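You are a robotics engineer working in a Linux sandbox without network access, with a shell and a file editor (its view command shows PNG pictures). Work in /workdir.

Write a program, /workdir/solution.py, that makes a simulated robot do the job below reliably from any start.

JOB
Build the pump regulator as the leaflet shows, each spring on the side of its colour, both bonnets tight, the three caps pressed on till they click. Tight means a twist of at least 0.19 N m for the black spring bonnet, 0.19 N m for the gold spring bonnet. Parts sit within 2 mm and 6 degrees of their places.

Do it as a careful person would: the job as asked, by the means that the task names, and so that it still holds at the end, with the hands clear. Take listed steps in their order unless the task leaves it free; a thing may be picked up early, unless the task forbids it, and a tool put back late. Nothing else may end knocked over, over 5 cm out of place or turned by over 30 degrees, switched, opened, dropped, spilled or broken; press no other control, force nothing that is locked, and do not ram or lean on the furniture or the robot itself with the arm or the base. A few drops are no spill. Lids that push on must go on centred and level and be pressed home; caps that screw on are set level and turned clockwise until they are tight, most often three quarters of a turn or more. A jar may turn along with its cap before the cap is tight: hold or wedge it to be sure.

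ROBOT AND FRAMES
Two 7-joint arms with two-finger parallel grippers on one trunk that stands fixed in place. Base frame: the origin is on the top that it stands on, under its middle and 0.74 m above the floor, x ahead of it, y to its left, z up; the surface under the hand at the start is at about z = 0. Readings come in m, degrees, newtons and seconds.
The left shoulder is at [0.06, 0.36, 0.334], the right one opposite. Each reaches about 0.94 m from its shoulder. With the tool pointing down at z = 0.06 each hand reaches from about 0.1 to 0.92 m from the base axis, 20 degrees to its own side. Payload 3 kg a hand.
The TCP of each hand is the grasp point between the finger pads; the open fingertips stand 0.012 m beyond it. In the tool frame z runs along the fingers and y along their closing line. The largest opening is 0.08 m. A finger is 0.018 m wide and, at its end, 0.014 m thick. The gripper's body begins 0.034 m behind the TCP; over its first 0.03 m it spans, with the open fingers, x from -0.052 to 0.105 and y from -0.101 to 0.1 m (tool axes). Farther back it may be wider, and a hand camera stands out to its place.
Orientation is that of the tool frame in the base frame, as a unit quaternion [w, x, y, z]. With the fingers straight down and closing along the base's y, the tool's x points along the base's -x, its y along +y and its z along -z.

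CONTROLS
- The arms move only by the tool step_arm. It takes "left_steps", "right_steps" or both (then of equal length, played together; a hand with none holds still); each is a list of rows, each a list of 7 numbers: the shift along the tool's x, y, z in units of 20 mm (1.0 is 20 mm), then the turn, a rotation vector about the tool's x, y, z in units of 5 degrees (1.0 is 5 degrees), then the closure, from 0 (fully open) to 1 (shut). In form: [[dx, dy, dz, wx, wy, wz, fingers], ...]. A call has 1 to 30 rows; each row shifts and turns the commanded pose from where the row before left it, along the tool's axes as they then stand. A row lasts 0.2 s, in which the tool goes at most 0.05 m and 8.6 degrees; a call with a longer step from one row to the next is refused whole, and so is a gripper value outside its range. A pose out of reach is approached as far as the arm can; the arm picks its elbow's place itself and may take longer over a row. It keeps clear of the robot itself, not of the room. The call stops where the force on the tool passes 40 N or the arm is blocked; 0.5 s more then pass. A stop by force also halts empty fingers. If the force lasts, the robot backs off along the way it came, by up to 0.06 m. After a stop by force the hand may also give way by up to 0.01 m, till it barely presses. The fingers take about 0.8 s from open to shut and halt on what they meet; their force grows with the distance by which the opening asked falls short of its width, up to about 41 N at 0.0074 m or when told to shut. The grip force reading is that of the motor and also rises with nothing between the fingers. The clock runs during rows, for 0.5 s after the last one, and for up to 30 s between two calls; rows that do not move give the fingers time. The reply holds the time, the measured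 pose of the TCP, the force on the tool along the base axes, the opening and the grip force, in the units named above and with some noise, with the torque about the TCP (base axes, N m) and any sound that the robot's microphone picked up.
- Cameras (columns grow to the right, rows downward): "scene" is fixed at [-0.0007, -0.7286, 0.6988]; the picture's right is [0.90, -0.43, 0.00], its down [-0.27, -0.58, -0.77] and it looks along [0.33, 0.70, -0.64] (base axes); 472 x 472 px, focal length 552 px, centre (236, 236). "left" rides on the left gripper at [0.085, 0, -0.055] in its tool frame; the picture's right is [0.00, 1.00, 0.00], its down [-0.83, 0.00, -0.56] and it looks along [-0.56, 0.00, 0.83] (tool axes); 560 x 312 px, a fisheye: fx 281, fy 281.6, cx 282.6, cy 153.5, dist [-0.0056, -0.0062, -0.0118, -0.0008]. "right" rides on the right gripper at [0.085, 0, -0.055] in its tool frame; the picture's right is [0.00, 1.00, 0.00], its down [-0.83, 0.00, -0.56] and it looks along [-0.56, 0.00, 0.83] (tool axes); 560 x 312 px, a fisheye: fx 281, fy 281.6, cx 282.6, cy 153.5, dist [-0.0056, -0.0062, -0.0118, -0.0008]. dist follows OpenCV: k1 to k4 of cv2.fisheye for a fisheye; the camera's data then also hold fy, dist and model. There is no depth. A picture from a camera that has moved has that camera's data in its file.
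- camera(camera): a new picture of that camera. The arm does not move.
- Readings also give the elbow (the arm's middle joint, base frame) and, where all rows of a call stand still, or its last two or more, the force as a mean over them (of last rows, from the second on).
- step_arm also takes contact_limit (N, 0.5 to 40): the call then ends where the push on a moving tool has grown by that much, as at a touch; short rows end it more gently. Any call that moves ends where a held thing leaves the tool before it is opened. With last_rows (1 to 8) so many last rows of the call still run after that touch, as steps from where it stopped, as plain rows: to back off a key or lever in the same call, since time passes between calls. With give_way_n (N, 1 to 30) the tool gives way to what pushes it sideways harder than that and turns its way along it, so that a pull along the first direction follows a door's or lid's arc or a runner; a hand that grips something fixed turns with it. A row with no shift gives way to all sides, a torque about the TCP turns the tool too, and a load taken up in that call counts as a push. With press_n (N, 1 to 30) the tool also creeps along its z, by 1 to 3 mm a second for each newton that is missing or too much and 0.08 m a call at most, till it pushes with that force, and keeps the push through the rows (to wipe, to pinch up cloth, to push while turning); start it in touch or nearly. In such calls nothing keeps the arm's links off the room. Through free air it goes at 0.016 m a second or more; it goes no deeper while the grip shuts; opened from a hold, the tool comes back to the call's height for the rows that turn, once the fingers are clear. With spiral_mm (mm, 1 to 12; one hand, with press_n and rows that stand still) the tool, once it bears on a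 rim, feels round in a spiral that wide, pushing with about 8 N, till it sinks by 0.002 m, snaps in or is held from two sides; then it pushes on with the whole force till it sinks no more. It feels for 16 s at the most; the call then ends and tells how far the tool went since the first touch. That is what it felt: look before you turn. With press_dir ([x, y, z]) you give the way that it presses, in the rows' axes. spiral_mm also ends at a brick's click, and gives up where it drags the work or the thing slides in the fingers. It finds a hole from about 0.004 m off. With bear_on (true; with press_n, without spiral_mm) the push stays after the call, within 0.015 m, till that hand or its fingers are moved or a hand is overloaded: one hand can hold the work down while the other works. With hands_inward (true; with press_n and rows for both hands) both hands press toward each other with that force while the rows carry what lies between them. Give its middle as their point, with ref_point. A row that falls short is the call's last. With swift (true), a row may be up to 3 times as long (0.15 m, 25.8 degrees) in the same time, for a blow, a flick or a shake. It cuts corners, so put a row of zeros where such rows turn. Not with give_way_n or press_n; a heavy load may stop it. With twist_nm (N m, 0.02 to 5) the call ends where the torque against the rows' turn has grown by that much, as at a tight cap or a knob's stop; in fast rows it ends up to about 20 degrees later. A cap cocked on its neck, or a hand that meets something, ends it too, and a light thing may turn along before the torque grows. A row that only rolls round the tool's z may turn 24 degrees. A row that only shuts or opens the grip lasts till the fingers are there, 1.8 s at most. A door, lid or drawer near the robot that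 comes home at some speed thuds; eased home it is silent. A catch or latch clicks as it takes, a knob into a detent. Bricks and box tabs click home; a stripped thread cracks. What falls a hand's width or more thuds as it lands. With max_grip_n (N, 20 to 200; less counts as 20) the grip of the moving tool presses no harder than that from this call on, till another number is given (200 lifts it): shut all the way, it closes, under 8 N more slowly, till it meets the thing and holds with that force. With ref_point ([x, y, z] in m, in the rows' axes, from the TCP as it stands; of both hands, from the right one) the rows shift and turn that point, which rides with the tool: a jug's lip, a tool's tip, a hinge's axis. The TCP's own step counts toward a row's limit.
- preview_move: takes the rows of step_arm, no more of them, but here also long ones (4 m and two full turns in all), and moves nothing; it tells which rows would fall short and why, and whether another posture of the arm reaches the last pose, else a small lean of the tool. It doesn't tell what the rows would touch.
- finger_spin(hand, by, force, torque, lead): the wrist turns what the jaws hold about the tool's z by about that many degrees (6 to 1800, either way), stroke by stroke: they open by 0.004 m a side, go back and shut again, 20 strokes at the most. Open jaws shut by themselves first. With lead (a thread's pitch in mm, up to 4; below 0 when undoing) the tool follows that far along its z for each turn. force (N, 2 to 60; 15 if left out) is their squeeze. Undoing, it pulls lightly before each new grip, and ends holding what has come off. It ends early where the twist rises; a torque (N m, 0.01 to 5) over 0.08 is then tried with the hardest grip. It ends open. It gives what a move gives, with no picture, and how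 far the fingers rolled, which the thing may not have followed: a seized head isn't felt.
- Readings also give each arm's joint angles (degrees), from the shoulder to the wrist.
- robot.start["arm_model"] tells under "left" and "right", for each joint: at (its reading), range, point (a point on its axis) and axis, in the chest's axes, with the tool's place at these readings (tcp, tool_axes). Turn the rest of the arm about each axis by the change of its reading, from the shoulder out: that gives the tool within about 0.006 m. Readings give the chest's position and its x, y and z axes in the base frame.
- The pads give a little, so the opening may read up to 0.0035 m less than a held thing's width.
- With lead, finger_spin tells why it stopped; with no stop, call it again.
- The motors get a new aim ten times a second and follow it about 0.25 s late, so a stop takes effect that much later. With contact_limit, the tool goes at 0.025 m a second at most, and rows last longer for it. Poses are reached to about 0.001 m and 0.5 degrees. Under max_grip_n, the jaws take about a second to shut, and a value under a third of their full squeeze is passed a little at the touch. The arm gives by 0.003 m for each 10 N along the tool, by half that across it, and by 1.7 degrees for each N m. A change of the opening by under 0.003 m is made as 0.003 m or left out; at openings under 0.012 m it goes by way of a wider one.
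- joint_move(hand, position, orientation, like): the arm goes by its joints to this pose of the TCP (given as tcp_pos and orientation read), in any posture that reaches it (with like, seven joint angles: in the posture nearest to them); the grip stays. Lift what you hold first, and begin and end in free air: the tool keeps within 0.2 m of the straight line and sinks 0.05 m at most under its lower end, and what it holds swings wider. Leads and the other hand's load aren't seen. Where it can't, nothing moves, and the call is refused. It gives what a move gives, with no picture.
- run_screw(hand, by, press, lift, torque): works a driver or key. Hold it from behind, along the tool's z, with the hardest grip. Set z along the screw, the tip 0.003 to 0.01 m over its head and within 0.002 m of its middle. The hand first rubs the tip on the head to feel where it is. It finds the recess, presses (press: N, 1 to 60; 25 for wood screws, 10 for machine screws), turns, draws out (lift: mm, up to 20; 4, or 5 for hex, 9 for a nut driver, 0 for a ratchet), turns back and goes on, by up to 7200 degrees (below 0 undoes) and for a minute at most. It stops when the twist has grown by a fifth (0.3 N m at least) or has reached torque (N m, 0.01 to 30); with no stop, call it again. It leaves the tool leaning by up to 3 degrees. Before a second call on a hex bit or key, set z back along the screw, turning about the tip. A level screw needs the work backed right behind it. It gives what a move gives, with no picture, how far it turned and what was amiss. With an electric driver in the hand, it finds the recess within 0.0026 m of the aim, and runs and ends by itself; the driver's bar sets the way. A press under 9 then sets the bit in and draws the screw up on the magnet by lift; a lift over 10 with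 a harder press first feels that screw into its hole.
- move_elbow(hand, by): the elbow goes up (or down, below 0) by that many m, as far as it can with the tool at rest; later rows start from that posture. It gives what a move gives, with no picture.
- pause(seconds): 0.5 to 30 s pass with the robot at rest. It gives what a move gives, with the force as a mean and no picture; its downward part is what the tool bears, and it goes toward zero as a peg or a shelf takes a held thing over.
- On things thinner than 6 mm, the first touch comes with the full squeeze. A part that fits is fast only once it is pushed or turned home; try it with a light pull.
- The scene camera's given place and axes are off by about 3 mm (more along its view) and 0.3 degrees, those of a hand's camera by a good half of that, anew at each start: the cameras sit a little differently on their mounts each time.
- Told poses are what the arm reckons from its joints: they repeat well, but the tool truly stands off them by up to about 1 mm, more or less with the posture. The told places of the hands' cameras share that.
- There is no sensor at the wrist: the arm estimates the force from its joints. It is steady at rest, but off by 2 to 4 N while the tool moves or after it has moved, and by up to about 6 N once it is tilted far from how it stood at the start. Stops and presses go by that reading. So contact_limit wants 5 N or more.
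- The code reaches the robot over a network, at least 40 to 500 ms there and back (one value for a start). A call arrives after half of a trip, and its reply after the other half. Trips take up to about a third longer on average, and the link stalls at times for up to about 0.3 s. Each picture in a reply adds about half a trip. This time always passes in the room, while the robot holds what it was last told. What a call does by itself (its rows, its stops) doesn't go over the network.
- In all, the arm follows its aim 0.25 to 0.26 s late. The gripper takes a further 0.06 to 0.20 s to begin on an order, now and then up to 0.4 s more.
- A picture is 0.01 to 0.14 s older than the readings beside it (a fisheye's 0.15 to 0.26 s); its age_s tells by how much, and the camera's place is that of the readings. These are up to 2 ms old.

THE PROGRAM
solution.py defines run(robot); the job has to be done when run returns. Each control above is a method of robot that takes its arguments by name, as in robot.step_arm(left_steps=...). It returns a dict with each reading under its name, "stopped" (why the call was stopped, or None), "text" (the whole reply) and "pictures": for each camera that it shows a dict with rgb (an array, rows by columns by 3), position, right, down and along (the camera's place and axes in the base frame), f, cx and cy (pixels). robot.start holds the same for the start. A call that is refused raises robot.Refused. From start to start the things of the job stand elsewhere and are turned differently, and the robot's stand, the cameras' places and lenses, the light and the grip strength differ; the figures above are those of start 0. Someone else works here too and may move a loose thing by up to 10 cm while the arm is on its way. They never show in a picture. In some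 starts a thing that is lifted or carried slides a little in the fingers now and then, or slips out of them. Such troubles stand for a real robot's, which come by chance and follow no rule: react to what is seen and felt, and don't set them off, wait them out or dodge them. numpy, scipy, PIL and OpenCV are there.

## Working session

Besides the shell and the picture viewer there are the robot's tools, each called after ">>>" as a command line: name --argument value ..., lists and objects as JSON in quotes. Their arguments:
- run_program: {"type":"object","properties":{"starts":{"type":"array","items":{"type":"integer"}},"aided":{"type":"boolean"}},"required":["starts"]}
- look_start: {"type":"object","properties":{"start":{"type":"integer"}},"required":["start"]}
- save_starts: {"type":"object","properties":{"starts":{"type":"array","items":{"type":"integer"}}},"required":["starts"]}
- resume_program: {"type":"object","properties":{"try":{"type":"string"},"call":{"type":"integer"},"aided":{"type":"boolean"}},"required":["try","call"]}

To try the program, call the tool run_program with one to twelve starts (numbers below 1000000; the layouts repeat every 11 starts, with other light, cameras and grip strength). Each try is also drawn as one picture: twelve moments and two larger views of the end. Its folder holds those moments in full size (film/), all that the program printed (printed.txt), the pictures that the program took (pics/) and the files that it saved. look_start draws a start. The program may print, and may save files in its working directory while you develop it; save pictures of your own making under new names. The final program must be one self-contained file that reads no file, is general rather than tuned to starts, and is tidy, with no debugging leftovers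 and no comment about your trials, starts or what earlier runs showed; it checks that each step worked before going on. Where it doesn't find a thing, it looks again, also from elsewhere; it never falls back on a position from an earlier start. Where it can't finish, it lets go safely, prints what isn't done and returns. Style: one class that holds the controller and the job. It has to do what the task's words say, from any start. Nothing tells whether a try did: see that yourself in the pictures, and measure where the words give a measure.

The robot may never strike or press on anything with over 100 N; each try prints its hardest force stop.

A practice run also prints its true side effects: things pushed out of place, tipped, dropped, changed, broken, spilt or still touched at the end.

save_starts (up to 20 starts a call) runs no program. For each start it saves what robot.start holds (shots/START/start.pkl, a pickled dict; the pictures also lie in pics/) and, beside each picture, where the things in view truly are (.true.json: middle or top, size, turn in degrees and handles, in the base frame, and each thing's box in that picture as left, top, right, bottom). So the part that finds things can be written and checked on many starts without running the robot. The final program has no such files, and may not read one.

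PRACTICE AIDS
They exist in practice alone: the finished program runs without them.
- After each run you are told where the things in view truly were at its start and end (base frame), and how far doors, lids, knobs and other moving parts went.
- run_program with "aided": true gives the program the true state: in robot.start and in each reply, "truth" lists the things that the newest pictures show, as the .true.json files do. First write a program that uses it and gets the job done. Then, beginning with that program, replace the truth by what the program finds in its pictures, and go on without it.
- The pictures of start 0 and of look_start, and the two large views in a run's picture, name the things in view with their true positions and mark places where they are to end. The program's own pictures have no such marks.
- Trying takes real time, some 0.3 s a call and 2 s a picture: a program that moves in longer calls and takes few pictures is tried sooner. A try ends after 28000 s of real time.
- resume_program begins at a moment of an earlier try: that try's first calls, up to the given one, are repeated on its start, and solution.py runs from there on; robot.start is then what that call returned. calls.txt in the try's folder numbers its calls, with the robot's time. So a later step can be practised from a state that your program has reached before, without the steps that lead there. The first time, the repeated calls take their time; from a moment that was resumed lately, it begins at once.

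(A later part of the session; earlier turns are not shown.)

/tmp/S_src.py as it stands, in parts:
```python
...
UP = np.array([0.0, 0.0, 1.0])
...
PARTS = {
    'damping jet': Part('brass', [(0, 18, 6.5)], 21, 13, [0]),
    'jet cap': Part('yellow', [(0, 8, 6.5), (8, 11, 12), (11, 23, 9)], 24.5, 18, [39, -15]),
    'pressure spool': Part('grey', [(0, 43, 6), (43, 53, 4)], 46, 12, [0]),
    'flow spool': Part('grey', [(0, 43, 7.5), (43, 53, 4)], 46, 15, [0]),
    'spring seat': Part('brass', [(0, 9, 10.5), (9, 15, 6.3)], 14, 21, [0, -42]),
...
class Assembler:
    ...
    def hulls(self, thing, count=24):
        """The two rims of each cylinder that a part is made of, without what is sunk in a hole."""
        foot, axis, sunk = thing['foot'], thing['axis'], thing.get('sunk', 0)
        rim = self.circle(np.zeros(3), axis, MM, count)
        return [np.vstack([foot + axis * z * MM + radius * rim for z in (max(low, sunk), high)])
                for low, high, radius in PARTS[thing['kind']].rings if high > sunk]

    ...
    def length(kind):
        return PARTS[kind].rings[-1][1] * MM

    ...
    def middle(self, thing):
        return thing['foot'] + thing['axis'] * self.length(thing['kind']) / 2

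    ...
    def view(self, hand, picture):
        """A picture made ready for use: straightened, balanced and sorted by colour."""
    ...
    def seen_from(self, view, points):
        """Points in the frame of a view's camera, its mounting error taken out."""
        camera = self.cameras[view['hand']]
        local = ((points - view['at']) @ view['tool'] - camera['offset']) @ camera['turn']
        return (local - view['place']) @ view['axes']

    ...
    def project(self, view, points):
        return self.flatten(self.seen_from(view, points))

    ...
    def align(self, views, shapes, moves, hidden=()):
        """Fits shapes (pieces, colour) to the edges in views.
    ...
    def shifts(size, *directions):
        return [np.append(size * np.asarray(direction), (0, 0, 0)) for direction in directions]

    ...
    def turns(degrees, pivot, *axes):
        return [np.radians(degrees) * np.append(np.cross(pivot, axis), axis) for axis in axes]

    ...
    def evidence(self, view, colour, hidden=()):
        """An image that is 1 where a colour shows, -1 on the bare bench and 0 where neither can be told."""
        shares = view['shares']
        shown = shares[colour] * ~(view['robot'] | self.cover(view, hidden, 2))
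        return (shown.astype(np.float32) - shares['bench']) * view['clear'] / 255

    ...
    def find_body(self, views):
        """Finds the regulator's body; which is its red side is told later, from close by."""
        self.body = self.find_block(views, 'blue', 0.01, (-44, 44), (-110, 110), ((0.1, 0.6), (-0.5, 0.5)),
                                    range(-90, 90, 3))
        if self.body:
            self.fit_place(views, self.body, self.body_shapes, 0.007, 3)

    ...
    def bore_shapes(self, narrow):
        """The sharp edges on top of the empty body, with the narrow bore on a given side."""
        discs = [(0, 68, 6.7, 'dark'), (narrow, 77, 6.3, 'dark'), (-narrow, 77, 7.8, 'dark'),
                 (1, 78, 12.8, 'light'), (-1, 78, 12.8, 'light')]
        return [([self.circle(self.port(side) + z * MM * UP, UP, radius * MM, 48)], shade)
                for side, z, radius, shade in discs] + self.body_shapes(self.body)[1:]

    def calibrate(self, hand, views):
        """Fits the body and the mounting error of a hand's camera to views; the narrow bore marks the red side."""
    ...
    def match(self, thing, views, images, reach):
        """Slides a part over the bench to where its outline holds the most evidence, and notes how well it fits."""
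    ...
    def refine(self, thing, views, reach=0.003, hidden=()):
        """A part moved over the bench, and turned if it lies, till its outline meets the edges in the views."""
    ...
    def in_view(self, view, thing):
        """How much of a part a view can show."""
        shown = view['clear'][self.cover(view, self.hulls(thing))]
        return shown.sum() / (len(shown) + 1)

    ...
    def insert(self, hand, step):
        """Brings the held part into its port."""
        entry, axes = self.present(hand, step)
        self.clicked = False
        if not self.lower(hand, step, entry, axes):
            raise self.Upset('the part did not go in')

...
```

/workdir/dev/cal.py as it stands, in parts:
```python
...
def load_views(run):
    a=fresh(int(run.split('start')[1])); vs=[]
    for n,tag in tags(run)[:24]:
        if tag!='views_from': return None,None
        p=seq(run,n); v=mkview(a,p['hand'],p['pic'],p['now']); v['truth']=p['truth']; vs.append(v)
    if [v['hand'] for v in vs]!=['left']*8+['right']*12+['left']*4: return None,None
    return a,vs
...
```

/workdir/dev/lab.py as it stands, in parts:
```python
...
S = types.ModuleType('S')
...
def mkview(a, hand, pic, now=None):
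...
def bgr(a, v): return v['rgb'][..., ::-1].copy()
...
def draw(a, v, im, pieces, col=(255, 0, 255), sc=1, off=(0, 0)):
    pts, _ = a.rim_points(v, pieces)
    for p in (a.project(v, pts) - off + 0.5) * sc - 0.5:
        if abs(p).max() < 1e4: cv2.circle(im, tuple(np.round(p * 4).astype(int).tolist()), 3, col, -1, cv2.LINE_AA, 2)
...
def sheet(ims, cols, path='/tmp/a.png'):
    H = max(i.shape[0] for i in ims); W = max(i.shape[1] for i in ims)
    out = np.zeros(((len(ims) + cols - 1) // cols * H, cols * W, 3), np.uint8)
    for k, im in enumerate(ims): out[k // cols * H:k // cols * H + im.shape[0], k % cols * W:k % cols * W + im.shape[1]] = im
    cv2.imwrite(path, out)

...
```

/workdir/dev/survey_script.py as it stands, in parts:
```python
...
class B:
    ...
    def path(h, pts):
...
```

```bash
cd /workdir && cat > /tmp/c2.py <<'E'
import sys; sys.path.insert(0,'/workdir/dev')
from cal import *
def calib(self,hand,views,stages):
    def moves(view):
        return (self.shifts(size, (1, 0, 0), (0, 1, 0)) + self.turns(turn, self.body['centre'], UP)
                + self.shifts(-size, *view['tool'].T) + self.turns(-turn, view['at'], *view['tool'].T))
    camera = self.cameras[hand]
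    for size, turn in stages:
        amounts, found = self.align(views, self.bore_shapes(1), moves)
        self.body = dict(centre=self.body['centre'] + size * np.append(amounts[:2], 0), yaw=self.body['yaw'] + turn * amounts[2])
        camera.update(offset=camera['offset'] + size * amounts[3:6], turn=Rotation.from_rotvec(np.radians(turn) * amounts[6:]).as_matrix() @ camera['turn'])
        per=[round(self.align([v],self.bore_shapes(1),lambda v:self.shifts(1e-5,UP))[1],2) for v in views]
        print('   ',size,turn,round(found,3),np.round(self.body['centre'][:2]*1000,1),round(self.body['yaw'],2),np.round(camera['offset']*1000,1),np.round(np.degrees(Rotation.from_matrix(camera['turn']).as_rotvec()),2),per)
a,vs=load_views('050_start125'); a.find_body(vs[:16]); b=dict(a.body); views=vs[8:16][2::3]+vs[16:20]
for stages in ([(0.005,0.3),(0.003,0.6),(0.0015,0.4),(0.001,0.4)]*2, [(0.005,0.6),(0.003,0.6),(0.0015,0.4),(0.001,0.4)], [(0.003,0.3),(0.003,0.6),(0.0015,0.4),(0.001,0.4)]):
    a.body=dict(b); a.cameras['right'].update(offset=np.zeros(3),turn=np.eye(3)); print(stages)
    calib(a,'right',views,stages)
a.body=dict(centre=np.array([0.32,0.13,0]),yaw=0.0); a.cameras['right'].update(offset=np.zeros(3),turn=np.eye(3)); print('true body')
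calib(a,'right',views,[(0.005,0.3),(0.003,0.6),(0.0015,0.4),(0.001,0.4)])
E
python3 /tmp/c2.py
```

```text
[(0.005, 0.3), (0.003, 0.6), (0.0015, 0.4), (0.001, 0.4), (0.005, 0.3), (0.003, 0.6), (0.0015, 0.4), (0.001, 0.4)]
    0.005 0.3 0.619 [320.3 129.1] -0.67 [-1.1  0.8  0.7] [-0.23  0.49  0.4 ] [0.33, 0.72, 0.7, 0.66, 0.73, 0.73]
    0.003 0.6 0.633 [320.2 129.1] -0.66 [-1.1  0.8  0.7] [-0.24  0.48  0.39] [0.33, 0.72, 0.7, 0.66, 0.74, 0.71]
    0.0015 0.4 0.634 [320.2 129.1] -0.65 [-1.1  0.8  0.7] [-0.25  0.48  0.39] [0.33, 0.73, 0.7, 0.66, 0.74, 0.71]
    0.001 0.4 0.637 [320.2 129.1] -0.65 [-1.1  0.8  0.7] [-0.25  0.48  0.39] [0.33, 0.73, 0.7, 0.66, 0.74, 0.71]
    0.005 0.3 0.635 [320.2 129.1] -0.65 [-1.1  0.8  0.7] [-0.24  0.48  0.39] [0.33, 0.72, 0.7, 0.66, 0.74, 0.71]
    0.003 0.6 0.634 [320.2 129.1] -0.66 [-1.1  0.8  0.7] [-0.24  0.48  0.39] [0.33, 0.73, 0.7, 0.66, 0.74, 0.71]
    0.0015 0.4 0.634 [320.2 129.1] -0.65 [-1.1  0.8  0.7] [-0.25  0.48  0.39] [0.33, 0.73, 0.7, 0.66, 0.74, 0.71]
    0.001 0.4 0.637 [320.2 129.1] -0.65 [-1.1  0.8  0.7] [-0.25  0.49  0.39] [0.33, 0.73, 0.7, 0.66, 0.74, 0.71]
[(0.005, 0.6), (0.003, 0.6), (0.0015, 0.4), (0.001, 0.4)]
    0.005 0.6 0.618 [320.3 129.1] -0.68 [-1.1  0.8  0.7] [-0.23  0.48  0.4 ] [0.33, 0.72, 0.7, 0.66, 0.73, 0.73]
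    0.003 0.6 0.633 [320.2 129.1] -0.66 [-1.1  0.8  0.7] [-0.24  0.48  0.39] [0.33, 0.72, 0.7, 0.66, 0.74, 0.71]
    0.0015 0.4 0.634 [320.2 129.1] -0.65 [-1.1  0.8  0.7] [-0.25  0.48  0.39] [0.33, 0.73, 0.7, 0.66, 0.74, 0.71]
    0.001 0.4 0.637 [320.2 129.1] -0.65 [-1.1  0.8  0.7] [-0.25  0.49  0.39] [0.33, 0.73, 0.7, 0.66, 0.74, 0.71]
[(0.003, 0.3), (0.003, 0.6), (0.0015, 0.4), (0.001, 0.4)]
    0.003 0.3 0.619 [320.3 129.1] -0.68 [-1.1  0.8  0.7] [-0.24  0.49  0.4 ] [0.33, 0.72, 0.7, 0.66, 0.72, 0.73]
    0.003 0.6 0.633 [320.2 129.1] -0.66 [-1.1  0.8  0.7] [-0.24  0.48  0.39] [0.33, 0.72, 0.7, 0.66, 0.74, 0.71]
    0.0015 0.4 0.634 [320.2 129.1] -0.65 [-1.1  0.8  0.7] [-0.25  0.48  0.39] [0.33, 0.73, 0.7, 0.66, 0.74, 0.71]
    0.001 0.4 0.637 [320.2 129.1] -0.65 [-1.1  0.8  0.7] [-0.25  0.49  0.39] [0.33, 0.73, 0.7, 0.66, 0.74, 0.71]
true body
    0.005 0.3 0.634 [320.2 129.1] -0.65 [-1.1  0.9  0.7] [-0.22  0.49  0.4 ] [0.33, 0.71, 0.7, 0.66, 0.74, 0.72]
    0.003 0.6 0.631 [320.2 129.1] -0.66 [-1.1  0.8  0.7] [-0.24  0.48  0.39] [0.33, 0.73, 0.7, 0.66, 0.74, 0.71]
    0.0015 0.4 0.634 [320.2 129.1] -0.65 [-1.1  0.8  0.7] [-0.25  0.48  0.39] [0.33, 0.73, 0.7, 0.66, 0.74, 0.71]
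    0.001 0.4 0.637 [320.2 129.1] -0.65 [-1.1  0.8  0.7] [-0.25  0.49  0.39] [0.33, 0.73, 0.7, 0.66, 0.74, 0.71]
```

```bash
cd /workdir && cat > /tmp/c3.py <<'E'
import sys; sys.path.insert(0,'/workdir/dev')
from cal import *
run='050_start125'
a,vs=load_views(run)
for v in (vs[0],vs[8]):
    p=seq(run,1 if v['hand']=='left' else 9)['pic']; print({k:p[k] for k in p if k!='rgb'})
T={}
for v in vs:
    for t in v['truth']: T[t['name'],tuple(np.round(t['centre'],2))]=t
ims=[]
a.body=dict(centre=np.array([0.32,0.13,0]),yaw=0.0)
for k in (9,10,11,12,13,14,15,16):
    v=vs[k-1]; im=bgr(a,v)
    for t in T.values():
        if t['name'] in S.PARTS and t['tilt']<5:
            th=dict(kind=t['name'],foot=np.array(t['centre'])-UP*a.length(t['name'])/2,axis=UP)
            draw(a,v,im,a.hulls(th,32))
    for pc,_ in a.bore_shapes(1): draw(a,v,im,pc)
    cv2.putText(im,str(k),(5,20),0,0.7,(255,255,255),2); ims.append(im)
    print(k, seq(run,k)['pic'].get('age_s'))
sheet(ims,2)
E
python3 /tmp/c3.py
```

```text
{'position': array([0.3036, 0.4205, 0.3239]), 'right': array([ 0.0055,  1.    , -0.0012]), 'down': array([ 0.827 , -0.0038,  0.5622]), 'along': array([ 0.5622, -0.0041, -0.827 ]), 'f': 281.0, 'cx': 282.6, 'cy': 153.5, 'fy': 281.6, 'dist': array([-0.0056, -0.0062, -0.0118, -0.0008]), 'model': 'fisheye', 'age_s': 0.183}
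{'position': array([ 0.3043, -0.4198,  0.3255]), 'right': array([-0.0047,  1.    , -0.004 ]), 'down': array([0.8264, 0.0061, 0.563 ]), 'along': array([ 0.563 , -0.0006, -0.8265]), 'f': 281.0, 'cx': 282.6, 'cy': 153.5, 'fy': 281.6, 'dist': array([-0.0056, -0.0062, -0.0118, -0.0008]), 'model': 'fisheye', 'age_s': 0.188}
9 0.188
10 0.218
11 0.195
12 0.205
13 0.199
14 0.214
15 0.198
16 0.201
```

View /tmp/a.png

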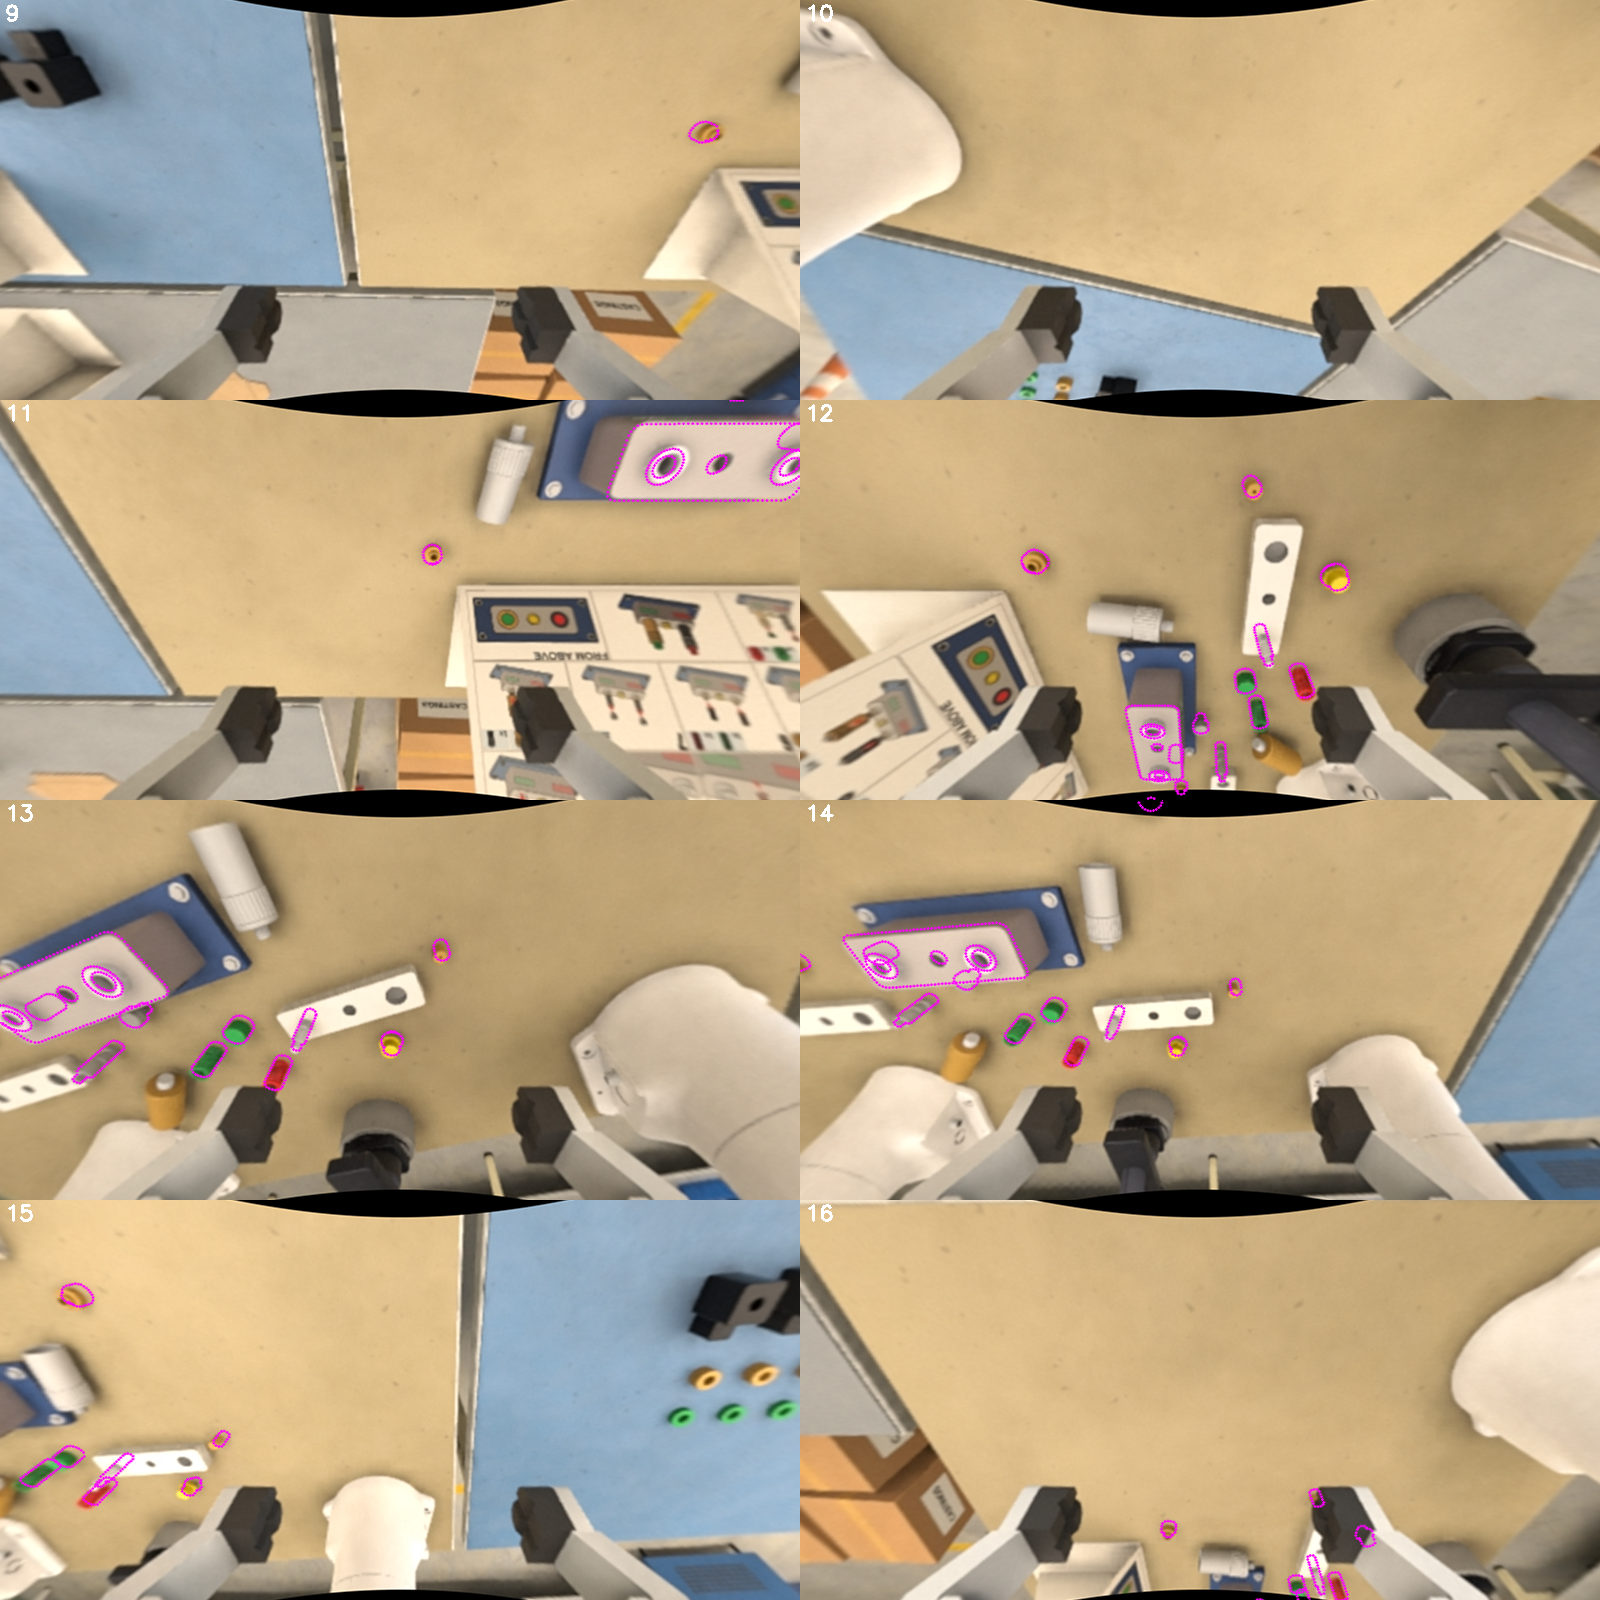

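```bash
cd /workdir && cat > /tmp/c4.py <<'E'
import sys; sys.path.insert(0,'/workdir/dev')
from cal import *
def job(arg):
    run,hand=arg
    a,vs=load_views(run); a.find_body(vs[:16]); b=dict(a.body)
    ns=[11,14,17,18,19,20] if hand=='right' else [3,6,21,22,23,24]
    out=[f'{run} {hand} f {seq(run,ns[0])["pic"]["f"]}']
    for s in (-0.012,-0.008,-0.004,0,0.004,0.008,0.012,0.016):
        cam=a.cameras[hand]; cam.update(offset=np.zeros(3),turn=np.eye(3)); cam.pop('lens'); a.body=dict(b); views=[]
        for n in ns:
            p=seq(run,n); pic=dict(p['pic']); pic['f']*=1+s; pic['fy']*=1+s
            views.append(mkview(a,hand,pic,p['now']))
        a.calibrate(hand,views)
        per=[round(a.align([v],a.bore_shapes(1),lambda v:a.shifts(1e-5,UP))[1],2) for v in views]
        out.append(f"   {s:+.3f} {np.mean(per):.3f} {np.round(a.body['centre'][:2]*1000,1)} {a.body['yaw']:.2f} {np.round(cam['offset']*1000,1)} {np.round(np.degrees(Rotation.from_matrix(cam['turn']).as_rotvec()),2)} {per}")
    return '\n'.join(out)
with Pool(2) as P:
    for r in P.map(job,[('050_start125','right'),('050_start125','left'),('030_start58','left'),('039_start91','right'),('044_start94','left'),('050_start119','left')],1): print(r)
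E
python3 /tmp/c4.py
```

```text
050_start125 right f 281.0
   -0.012 0.608 [320.2 129.3] -0.44 [-2.4  0.5  2.4] [-0.55  0.62  0.05] [0.19, 0.73, 0.65, 0.62, 0.75, 0.71]
   -0.008 0.615 [320.2 129.3] -0.66 [-1.8  0.7  2. ] [-0.43  0.31  0.33] [0.26, 0.72, 0.66, 0.64, 0.73, 0.68]
   -0.004 0.632 [320.2 129.2] -0.68 [-1.4  0.7  1.3] [-0.34  0.36  0.39] [0.31, 0.72, 0.68, 0.66, 0.73, 0.69]
   +0.000 0.645 [320.2 129.1] -0.65 [-1.1  0.8  0.7] [-0.25  0.48  0.39] [0.33, 0.73, 0.7, 0.66, 0.74, 0.71]
   +0.004 0.653 [320.2 129.1] -0.61 [-0.8  0.9  0. ] [-0.15  0.61  0.39] [0.35, 0.73, 0.71, 0.65, 0.75, 0.73]
   +0.008 0.667 [320.2 129.1] -0.56 [-0.6  1.1 -0.6] [-0.    0.76  0.39] [0.4, 0.72, 0.72, 0.64, 0.76, 0.76]
   +0.012 0.683 [320.1 129.1] -0.50 [-0.6  1.5 -0.9] [0.24 0.94 0.41] [0.58, 0.69, 0.71, 0.61, 0.77, 0.74]
   +0.016 0.702 [320.1 129. ] -0.49 [-0.2  1.5 -1.7] [0.27 1.04 0.4 ] [0.64, 0.71, 0.73, 0.62, 0.76, 0.75]
050_start125 left f 281.0
   -0.012 0.772 [319.7 129.3] -0.06 [ 0.6 -0.8 -2.6] [-0.11 -0.21  0.02] [0.78, 0.81, 0.76, 0.72, 0.78, 0.78]
   -0.008 0.772 [319.8 129.3] -0.05 [ 0.9 -0.8 -3.3] [-0.11 -0.14  0.02] [0.77, 0.81, 0.76, 0.74, 0.77, 0.78]
   -0.004 0.777 [319.8 129.3] -0.05 [ 1.3 -0.8 -3.9] [-0.11 -0.08  0.01] [0.78, 0.81, 0.77, 0.74, 0.77, 0.79]
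   +0.000 0.775 [319.8 129.3] -0.05 [ 1.6 -0.8 -4.5] [-0.11 -0.02  0.02] [0.77, 0.81, 0.77, 0.74, 0.77, 0.79]
   +0.004 0.777 [319.8 129.3] -0.05 [ 2.  -0.8 -5.2] [-0.11  0.04  0.02] [0.77, 0.81, 0.77, 0.75, 0.78, 0.78]
   +0.008 0.775 [319.8 129.3] -0.03 [ 2.3 -0.8 -5.8] [-0.11  0.1   0.01] [0.77, 0.8, 0.77, 0.75, 0.77, 0.79]
   +0.012 0.770 [319.8 129.3] -0.02 [ 2.6 -0.8 -6.5] [-0.11  0.16 -0.  ] [0.76, 0.79, 0.76, 0.75, 0.77, 0.79]
   +0.016 0.772 [319.8 129.4] -0.01 [ 2.9 -0.8 -7.1] [-0.11  0.22  0.  ] [0.76, 0.78, 0.76, 0.75, 0.79, 0.79]
030_start58 left f 281.0
   -0.012 0.712 [320.  129.2] -0.03 [-1.2  1.  -2.1] [-0.11 -0.37 -0.28] [0.77, 0.72, 0.73, 0.73, 0.7, 0.62]
   -0.008 0.715 [320.  129.3] -0.03 [-0.8  1.  -2.7] [-0.11 -0.31 -0.28] [0.77, 0.73, 0.73, 0.74, 0.7, 0.62]
   -0.004 0.718 [320.  129.3] -0.02 [-0.5  1.  -3.3] [-0.11 -0.24 -0.28] [0.77, 0.73, 0.75, 0.74, 0.7, 0.62]
   +0.000 0.720 [320.1 129.3] -0.02 [-0.2  1.  -4. ] [-0.11 -0.17 -0.29] [0.77, 0.73, 0.75, 0.74, 0.71, 0.62]
   +0.004 0.718 [320.1 129.3] -0.01 [ 0.1  1.  -4.6] [-0.11 -0.1  -0.29] [0.77, 0.73, 0.74, 0.74, 0.71, 0.62]
   +0.008 0.717 [320.1 129.3] -0.02 [ 0.5  1.  -5.2] [-0.11 -0.04 -0.29] [0.77, 0.73, 0.74, 0.74, 0.7, 0.62]
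   +0.012 0.717 [320.1 129.3] -0.02 [ 0.8  1.  -5.9] [-0.1   0.03 -0.28] [0.77, 0.73, 0.74, 0.74, 0.7, 0.62]
   +0.016 0.710 [320.1 129.3] -0.02 [ 1.1  1.  -6.5] [-0.11  0.09 -0.28] [0.76, 0.71, 0.73, 0.74, 0.7, 0.62]
039_start91 right f 281.0
   -0.012 0.748 [320.3 130.3] 0.21 [ 0.4 -1.6 -1.4] [-0.15 -0.55 -0.06] [0.75, 0.76, 0.75, 0.67, 0.78, 0.78]
   -0.008 0.760 [320.3 130.2] 0.23 [ 0.8 -1.6 -2.2] [-0.15 -0.45 -0.07] [0.77, 0.79, 0.76, 0.68, 0.79, 0.77]
   -0.004 0.760 [320.3 130.2] 0.24 [ 1.3 -1.6 -3.1] [-0.14 -0.35 -0.08] [0.76, 0.79, 0.77, 0.69, 0.79, 0.76]
   +0.000 0.742 [320.2 130.1] 0.26 [ 1.7 -1.6 -4. ] [-0.14 -0.25 -0.1 ] [0.72, 0.76, 0.76, 0.68, 0.79, 0.74]
   +0.004 0.720 [320.2 130. ] 0.28 [ 2.1 -1.5 -4.7] [-0.12 -0.14 -0.11] [0.66, 0.7, 0.75, 0.69, 0.79, 0.73]
   +0.008 0.690 [320.2 130.1] 0.37 [ 2.  -1.  -4.8] [ 0.25  0.06 -0.06] [0.35, 0.79, 0.75, 0.7, 0.78, 0.77]
   +0.012 0.677 [320.2 130. ] 0.40 [ 2.2 -0.8 -5.5] [ 0.36  0.17 -0.04] [0.31, 0.78, 0.74, 0.7, 0.77, 0.76]
   +0.016 0.667 [320.1 130. ] 0.42 [ 2.5 -0.7 -6.1] [ 0.46  0.25 -0.01] [0.29, 0.77, 0.74, 0.69, 0.76, 0.75]
044_start94 left f 281.0
   -0.012 0.773 [320.2 130. ] 0.22 [-4.  -0.   2.5] [-0.2  -0.26 -0.31] [0.77, 0.8, 0.78, 0.73, 0.78, 0.78]
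   -0.008 0.778 [320.2 130. ] 0.22 [-3.7 -0.   2. ] [-0.19 -0.19 -0.31] [0.77, 0.81, 0.78, 0.74, 0.78, 0.79]
   -0.004 0.782 [320.2 130. ] 0.23 [-3.4  0.   1.3] [-0.19 -0.13 -0.31] [0.77, 0.81, 0.78, 0.75, 0.79, 0.79]
   +0.000 0.782 [320.2 130. ] 0.22 [-3.   0.   0.7] [-0.19 -0.06 -0.31] [0.77, 0.81, 0.78, 0.75, 0.79, 0.79]
   +0.004 0.775 [320.2 130. ] 0.22 [-2.7  0.   0.1] [-0.19  0.01 -0.31] [0.76, 0.8, 0.77, 0.75, 0.78, 0.79]
   +0.008 0.775 [320.2 130. ] 0.22 [-2.4  0.  -0.5] [-0.19  0.07 -0.31] [0.76, 0.8, 0.77, 0.75, 0.78, 0.79]
   +0.012 0.773 [320.2 130. ] 0.22 [-2.1  0.  -1.1] [-0.18  0.14 -0.3 ] [0.76, 0.79, 0.76, 0.75, 0.79, 0.79]
   +0.016 0.765 [320.2 130.1] 0.22 [-1.8  0.  -1.7] [-0.18  0.2  -0.3 ] [0.75, 0.78, 0.75, 0.74, 0.78, 0.79]
050_start119 left f 281.0
   -0.012 0.740 [319.9 -70.5] 0.01 [-1.9  0.3 -0.1] [-0.   -0.5   0.01] [0.73, 0.74, 0.74, 0.73, 0.75, 0.75]
   -0.008 0.775 [319.9 -70.4] 0.00 [-1.5  0.3 -0.9] [ 0.01 -0.4   0.02] [0.79, 0.8, 0.76, 0.74, 0.78, 0.78]
   -0.004 0.787 [319.9 -70.4] 0.00 [-1.1  0.3 -1.6] [ 0.02 -0.3   0.04] [0.82, 0.83, 0.77, 0.74, 0.79, 0.77]
   +0.000 0.782 [319.9 -70.3] -0.00 [-0.7  0.3 -2.4] [ 0.03 -0.21  0.05] [0.82, 0.82, 0.78, 0.75, 0.76, 0.76]
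   +0.004 0.768 [319.9 -70.3] -0.01 [-0.3  0.4 -3.2] [ 0.04 -0.12  0.07] [0.81, 0.78, 0.76, 0.75, 0.75, 0.76]
   +0.008 0.742 [319.9 -70.2] -0.01 [ 0.   0.4 -3.9] [ 0.07 -0.04  0.09] [0.76, 0.7, 0.74, 0.75, 0.74, 0.76]
   +0.012 0.717 [319.9 -70.3] -0.01 [ 0.3  0.6 -4.6] [0.15 0.06 0.13] [0.73, 0.59, 0.73, 0.74, 0.75, 0.76]
   +0.016 0.688 [319.9 -70.3] -0.02 [ 0.5  0.8 -5.1] [0.29 0.16 0.19] [0.72, 0.44, 0.73, 0.72, 0.76, 0.76]
```

```bash
cd /workdir && cat > /tmp/c5.py <<'E'
import sys; sys.path.insert(0,'/workdir/dev')
from cal import *
def calib(self,hand,views,stages,free=1,allv=None):
    def moves(view):
        return (self.shifts(size*free, (1, 0, 0), (0, 1, 0)) + self.turns(turn*free, self.body['centre'], UP)
                + self.shifts(-size, *view['tool'].T) + self.turns(-turn, view['at'], *view['tool'].T))
    camera = self.cameras[hand]
    for size, turn in stages:
        amounts, found = self.align(views, self.bore_shapes(1), moves)
        self.body = dict(centre=self.body['centre'] + free*size * np.append(amounts[:2], 0), yaw=self.body['yaw'] + free*turn * amounts[2])
        camera.update(offset=camera['offset'] + size * amounts[3:6], turn=Rotation.from_rotvec(np.radians(turn) * amounts[6:]).as_matrix() @ camera['turn'])
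    per=[round(self.align([v],self.bore_shapes(1),lambda v:self.shifts(1e-5,UP))[1],2) for v in allv or views]
    print('   ',size,turn,round(found,3),np.round(self.body['centre'][:2]*1000,1),round(self.body['yaw'],2),np.round(camera['offset']*1000,1),np.round(np.degrees(Rotation.from_matrix(camera['turn']).as_rotvec()),2),per)
a,vs=load_views('050_start125'); allv=vs[10:14]+vs[16:20]
ST=[(0.005,0.3),(0.003,0.6),(0.0015,0.4),(0.001,0.4)]
def reset(): a.body=dict(centre=np.array([0.32,0.13,0]),yaw=0.0); a.cameras['right'].update(offset=np.zeros(3),turn=np.eye(3))
for name,views in (('far',vs[10:14]),('close',vs[16:20]),('all',allv),('six',vs[8:16][2::3]+vs[16:20])):
    for free in (0.001,1):
        reset(); print(name,free); calib(a,'right',views,ST,free,allv)
        if free<1: calib(a,'right',allv,ST[2:],1,allv)
E
python3 /tmp/c5.py
```

```text
far 0.001
    0.001 0.4 0.684 [320. 130.] -0.0 [-0.4  1.8  3.1] [0.35 0.07 0.47] [0.75, 0.67, 0.66, 0.66, 0.22, 0.24, 0.35, 0.32]
    0.001 0.4 0.657 [320.2 129.1] -0.63 [-1.   0.9  0.6] [-0.15  0.46  0.42] [0.34, 0.77, 0.75, 0.66, 0.72, 0.67, 0.76, 0.71]
far 1
    0.001 0.4 0.768 [309.6 129.5] 1.86 [-0.6  1.4  2.9] [ 0.16  0.23 -1.9 ] [0.77, 0.77, 0.75, 0.78, 0.12, 0.09, 0.13, 0.14]
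close 0.001
    0.001 0.4 0.597 [320. 130.] -0.0 [-1.9  1.1  1.1] [-0.37  0.92 -0.3 ] [0.23, 0.29, 0.34, 0.38, 0.45, 0.5, 0.74, 0.76]
    0.001 0.4 0.659 [320.2 129.1] -0.63 [-1.   1.   0.6] [-0.15  0.46  0.42] [0.34, 0.77, 0.75, 0.66, 0.72, 0.67, 0.76, 0.71]
close 1
    0.001 0.4 0.733 [320.4 129. ] -0.13 [-0.3  1.   0.5] [-0.08 -0.19 -0.08] [0.28, 0.38, 0.27, 0.23, 0.73, 0.69, 0.79, 0.78]
all 0.001
    0.001 0.4 0.561 [320. 130.] -0.0 [-2.4  1.7  2.4] [0.36 0.68 0.46] [0.68, 0.49, 0.7, 0.62, 0.51, 0.41, 0.69, 0.52]
    0.001 0.4 0.657 [320.2 129.1] -0.63 [-1.   0.9  0.6] [-0.15  0.46  0.42] [0.34, 0.77, 0.75, 0.66, 0.72, 0.67, 0.76, 0.71]
all 1
    0.001 0.4 0.658 [320.2 129.1] -0.63 [-1.   1.   0.6] [-0.15  0.46  0.42] [0.34, 0.77, 0.75, 0.66, 0.72, 0.67, 0.76, 0.71]
six 0.001
    0.001 0.4 0.561 [320. 130.] -0.0 [-2.8  1.7  2.9] [0.3  0.82 0.41] [0.68, 0.38, 0.6, 0.71, 0.5, 0.42, 0.69, 0.51]
    0.001 0.4 0.659 [320.2 129.1] -0.63 [-1.   0.9  0.6] [-0.15  0.46  0.42] [0.34, 0.77, 0.75, 0.66, 0.72, 0.67, 0.76, 0.71]
six 1
    0.001 0.4 0.637 [320.2 129.1] -0.65 [-1.1  0.8  0.7] [-0.25  0.49  0.39] [0.33, 0.75, 0.68, 0.73, 0.7, 0.66, 0.74, 0.71]
```

```bash
cd /workdir && cat >> /tmp/c5.py <<'E'
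print()
reset(); calib(a,'right',vs[16:20],ST,1,allv)
T={}
for v in vs:
    for t in v['truth']: T[t['name'],tuple(np.round(t['centre'],2))]=t
for k in range(9,21):
    v=vs[k-1]; print('view',k,np.round(v['at'],2))
    for t in T.values():
        if t['name'] in S.PARTS and t['tilt']<5 and S.PARTS[t['name']].colour!='grey':
            th=dict(kind=t['name'],foot=np.array(t['centre'])-UP*a.length(t['name'])/2,axis=UP)
            px=a.project(v,a.middle(th))
            if a.in_view(v,th)>0.9 and a.seen_from(v,a.middle(th))[2]>0.03:
                m=a.match(th,[v],[a.evidence(v,S.PARTS[t['name']].colour)],0.012); m=a.refine(m,[v],0.002)
                if m['fit']>0.8: print('     ',t['name'][:14].ljust(14),np.round(px),'px err',np.round(a.project(v,a.middle(m))-px,1),'mm',np.round((m['foot']-th['foot'])[:2]*1000,1),round(m['edges'],2))
E
python3 /tmp/c5.py | tail -n +13
```

```text
    0.001 0.4 0.657 [320.2 129.1] -0.63 [-1.   0.9  0.6] [-0.15  0.46  0.42] [0.34, 0.77, 0.75, 0.66, 0.72, 0.67, 0.76, 0.71]
all 1
    0.001 0.4 0.658 [320.2 129.1] -0.63 [-1.   1.   0.6] [-0.15  0.46  0.42] [0.34, 0.77, 0.75, 0.66, 0.72, 0.67, 0.76, 0.71]
six 0.001
    0.001 0.4 0.561 [320. 130.] -0.0 [-2.8  1.7  2.9] [0.3  0.82 0.41] [0.68, 0.38, 0.6, 0.71, 0.5, 0.42, 0.69, 0.51]
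    0.001 0.4 0.659 [320.2 129.1] -0.63 [-1.   0.9  0.6] [-0.15  0.46  0.42] [0.34, 0.77, 0.75, 0.66, 0.72, 0.67, 0.76, 0.71]
six 1
    0.001 0.4 0.637 [320.2 129.1] -0.65 [-1.1  0.8  0.7] [-0.25  0.49  0.39] [0.33, 0.75, 0.68, 0.73, 0.7, 0.66, 0.74, 0.71]

    0.001 0.4 0.733 [320.4 129. ] -0.13 [-0.3  1.   0.5] [-0.08 -0.19 -0.08] [0.28, 0.38, 0.27, 0.23, 0.73, 0.69, 0.79, 0.78]
view 9 [ 0.39 -0.42  0.27]
      spring seat    [704. 132.] px err [7.2 1.5] mm [1.7 8.9] 0.76
view 10 [ 0.33 -0.24  0.21]
view 11 [ 0.36 -0.12  0.27]
      spring seat    [431. 155.] px err [ 2.  -0.5] mm [-0.6  2.2] 0.83
view 12 [ 0.27 -0.13  0.21]
      red regulator  [500. 279.] px err [2.1 4.6] mm [-4.2  8.3] 0.92
      spring seat    [231. 162.] px err [4.1 1.8] mm [-3.3  1.9] 0.79
      green regulato [456. 311.] px err [1.9 4.6] mm [-3.6 10. ] 0.87
      damping jet    [450.  85.] px err [2.6 4.1] mm [-2.5  3.3] 0.8
      green tamper c [444. 280.] px err [2.  3.6] mm [-3.2  6.8] 0.91
      jet cap        [533. 175.] px err [2.2 3.6] mm [-3.2  4. ] 0.9
view 13 [ 0.27 -0.13  0.21]
      green regulato [208. 258.] px err [-0.8  4.6] mm [-5.7  5.9] 0.89
      damping jet    [440. 149.] px err [-0.7  4.5] mm [-4.2  1.9] 0.81
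      green tamper c [237. 229.] px err [0.2 4.1] mm [-5.   3.6] 0.9
      jet cap        [390. 241.] px err [-0.6  3.8] mm [-5.2  2.7] 0.9
view 14 [ 0.34 -0.12  0.27]
      red regulator  [275. 250.] px err [-1.7  4.5] mm [-8.2  5.1] 0.92
      green regulato [218. 227.] px err [-1.2  4.8] mm [-7.9  5.2] 0.89
      green tamper c [252. 208.] px err [-0.8  4.4] mm [-6.8  3.6] 0.91
      jet cap        [376. 244.] px err [-1.3  3.8] mm [-7.1  2.8] 0.88
view 15 [ 0.4  -0.42  0.27]
      red regulator  [ 99. 290.] px err [-4.6  5.3] mm [-11.4  15.3] 0.7
      green regulato [ 38. 271.] px err [-4.6  5.5] mm [-10.6  15.8] 0.73
      green tamper c [ 67. 255.] px err [-4.1  5.6] mm [-10.4  14.1] 0.85
      jet cap        [191. 285.] px err [-3.4  4.3] mm [-9.4 10.2] 0.86
view 16 [ 0.38 -0.4   0.21]
view 17 [0.32 0.13 0.13]
      spring seat    [ 69. 197.] px err [ 3.4 -0.6] mm [ 0.3 -2.7] 0.73
      red regulator  [478. 318.] px err [1.  2.8] mm [-4.6 -1.3] 0.91
      green regulato [410. 290.] px err [1.2 2.1] mm [-2.9 -0.9] 0.9
      damping jet    [770. 230.] px err [4.  2.7] mm [-3.3 -4.9] 0.73
      red tamper cap [224. 181.] px err [ 1.3 -0.5] mm [ 0.3 -1. ] 0.64
      green tamper c [467. 263.] px err [1.6 1.6] mm [-2.1 -1.5] 0.91
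      jet cap        [626. 309.] px err [2.3 3. ] mm [-5.  -3.8] 0.85
view 18 [0.32 0.13 0.14]
      spring seat    [414. 347.] px err [-0.3  0.3] mm [0.3 0.7] 0.81
      red regulator  [735.  50.] px err [2.7 0.3] mm [-1.5  0.1] 0.87
      green regulato [600. 159.] px err [ 1.7 -0.1] mm [-1.  -0.1] 0.89
      green tamper c [589.  71.] px err [ 1.  -1.3] mm [-0.3 -0.7] 0.88
view 19 [0.32 0.18 0.15]
      spring seat    [682. 118.] px err [-0.3  0.8] mm [0.5 0.1] 0.75
      red tamper cap [507. 124.] px err [-0.5  1.8] mm [ 1.2 -0.1] 0.86
view 20 [0.32 0.08 0.15]
      red tamper cap [647. 126.] px err [0.4 1.7] mm [1.2 0.9] 0.66
```

```bash
cd /workdir && cat > dev/lens.py <<'E'
"""Fits a full lens model to the true part places of aided runs."""
import sys; sys.path.insert(0,'/workdir/dev')
from cal import *
from scipy.optimize import least_squares
def fish(L,f,fy,cx,cy,k):
    r=np.hypot(L[:,0],L[:,1]); th=np.arctan2(r,L[:,2]); d=th*(1+k[0]*th**2+k[1]*th**4+k[2]*th**6+k[3]*th**8)
    return np.stack([f*d*L[:,0]/r+cx,fy*d*L[:,1]/r+cy],1)
def job(run):
    a,vs=load_views(run)
    if not a or not vs[0]['truth']: return ''
    a.find_body(vs[:16]); out=[]
    for hand,views,allv in (('right',vs[8:16][2::3]+vs[16:20],vs[8:20]),('left',vs[:8][2::3]+vs[20:24],vs[:8]+vs[20:24])):
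        a.calibrate(hand,views); pic=seq(run,9 if hand=='right' else 1)['pic']; D=(pic['f'],pic['fy'],pic['cx'],pic['cy'],pic['dist'])
        P,Q,V=[],[],[]
        for v in allv:
            for t in v['truth']:
                if t['name'] in S.PARTS and t['tilt']<5 and S.PARTS[t['name']].colour!='grey':
                    th=dict(kind=t['name'],foot=np.array(t['centre'])*[1,1,0],axis=UP)
                    if a.in_view(v,th)>0.9 and a.seen_from(v,a.middle(th))[2]>0.03:
                        m=a.match(th,[v],[a.evidence(v,S.PARTS[t['name']].colour)],0.012); m=a.refine(m,[v],0.002)
                        if m['fit']>0.85 and m['edges']>0.75:
                            Q.append(fish(a.seen_from(v,a.middle(m))[None],*D)[0]); P.append(((a.middle(th)-v['at'])@v['tool']-v['place'])@v['axes'])
        P,Q=np.array(P),np.array(Q)
        if len(P)<15: continue
        now=None
        def res(x,mask):
            x=x*mask; L=(P-x[:3]/1000)@Rotation.from_rotvec(np.radians(x[3:6])).as_matrix()
            return np.r_[(fish(L,D[0]*(1+x[6]/100),D[1]*(1+x[6]/100),D[2]+x[7],D[3]+x[8],D[4]+np.array([x[9]/100,0,0,0]))-Q).ravel(),x*0.03]
        s=f'{run} {hand[0]} n{len(P)}'
        for mask in ([1]*6+[0]*4,[1]*7+[0]*3,[1]*9+[0],[1]*10):
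            r=least_squares(res,np.zeros(10),args=(np.array(mask),),loss='soft_l1'); s+=f' | {np.sqrt(np.mean(r.fun[:-10]**2)):.2f}'
            if sum(mask)==9: keep=r.x[:9]
        out.append(s+'  '+' '.join(f'{x:+.1f}' for x in keep))
    return '\n'.join(out)
if __name__=='__main__':
    runs=sorted(os.path.basename(d) for x in sys.argv[1:] for d in glob.glob(f'/workdir/runs/{x}*'))
    with Pool(2) as Pl:
        for r in Pl.map(job,runs,1): print(r) if r else None
E
python3 dev/lens.py 050 039_start91
```

```text
039_start91 r n33 | 0.56 | 0.55 | 0.55 | 0.55  -0.7 -0.5 -1.9 -0.2 -0.0 +0.1 -0.2 +0.1 -0.4
039_start91 l n39 | 0.59 | 0.57 | 0.54 | 0.54  +0.1 -1.3 +1.5 +0.1 +1.1 +0.2 +0.5 +4.9 -0.6
050_start116 r n25 | 0.85 | 0.83 | 0.81 | 0.80  +0.6 -0.6 -1.2 -1.2 +0.2 -0.0 +0.6 +0.0 +3.6
050_start116 l n26 | 1.19 | 1.17 | 1.15 | 1.14  -0.8 -0.5 -2.9 -0.7 +0.5 +0.4 +0.8 +1.1 +3.4
050_start117 r n28 | 0.49 | 0.49 | 0.48 | 0.48  +0.0 -1.9 +1.3 +0.2 +0.2 -0.2 +0.1 +0.6 -1.2
050_start117 l n41 | 0.54 | 0.53 | 0.53 | 0.53  +0.8 +1.2 +2.7 -0.0 +0.4 -0.2 -0.2 +0.4 +0.1
050_start118 r n37 | 0.40 | 0.40 | 0.39 | 0.39  -0.7 +0.3 -0.2 -0.3 +0.4 +0.0 -0.3 +0.7 +0.2
050_start118 l n45 | 0.35 | 0.34 | 0.34 | 0.34  +2.0 +1.6 +0.0 -0.2 +0.1 -0.2 -0.3 +0.4 +0.3
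050_start119 r n37 | 0.39 | 0.39 | 0.39 | 0.39  +0.5 -1.2 +1.4 -0.1 +0.0 +0.1 -0.1 -0.6 +0.1
050_start119 l n33 | 0.30 | 0.29 | 0.28 | 0.28  +0.2 +0.8 -1.0 -0.0 +0.4 +0.0 +0.1 +1.7 -0.8
050_start120 r n35 | 0.47 | 0.47 | 0.46 | 0.46  +0.2 -1.5 +1.2 +0.1 -0.5 -0.1 +0.1 -1.9 -0.4
050_start120 l n35 | 0.47 | 0.46 | 0.45 | 0.45  +1.0 +0.8 -3.5 -0.1 -0.0 -0.0 +0.3 -0.1 +1.1
050_start121 r n39 | 0.31 | 0.31 | 0.31 | 0.31  +1.3 -0.5 -0.2 -0.1 +0.2 -0.1 +0.0 +0.8 -0.2
050_start121 l n37 | 0.59 | 0.58 | 0.56 | 0.56  -0.1 +1.8 +0.1 -0.4 +0.9 +0.3 -0.3 +4.7 +1.0
050_start122 r n23 | 0.56 | 0.54 | 0.54 | 0.54  +0.1 -0.9 +0.6 -0.0 +0.3 +0.0 +0.3 +0.1 -0.3
050_start122 l n21 | 0.43 | 0.42 | 0.36 | 0.36  +2.9 +1.5 -5.2 -0.1 +1.5 -0.2 +0.3 +6.1 -0.2
050_start123 r n22 | 0.38 | 0.37 | 0.34 | 0.33  -0.5 +0.6 +0.6 +0.5 -0.4 +0.2 -0.3 -2.3 -1.6
050_start123 l n31 | 0.41 | 0.39 | 0.38 | 0.38  +0.5 +0.4 -1.1 -0.0 -0.7 -0.2 +0.3 -2.3 -0.2
050_start124 r n31 | 0.40 | 0.39 | 0.39 | 0.39  -0.5 +1.3 -3.7 -0.1 -0.2 -0.0 +0.1 -0.8 +0.7
050_start124 l n44 | 0.41 | 0.41 | 0.40 | 0.40  +1.1 +1.8 -7.0 -0.2 +0.4 -0.0 +0.3 +1.7 +0.0
050_start125 r n23 | 0.83 | 0.82 | 0.80 | 0.78  -0.7 +3.7 -0.5 +1.0 +1.7 +0.0 +0.7 +7.2 +0.7
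050_start125 l n34 | 0.48 | 0.48 | 0.47 | 0.46  -0.4 +1.0 -4.3 +0.2 -1.0 +0.1 +0.3 -4.3 -0.2
050_start126 r n28 | 0.40 | 0.39 | 0.38 | 0.37  -0.7 +3.5 +0.8 +0.1 +0.1 -0.2 -0.3 +0.2 -0.8
050_start126 l n31 | 0.37 | 0.37 | 0.37 | 0.36  -0.1 +0.4 -1.5 +0.2 -0.0 +0.1 -0.1 -1.2 -0.3
```

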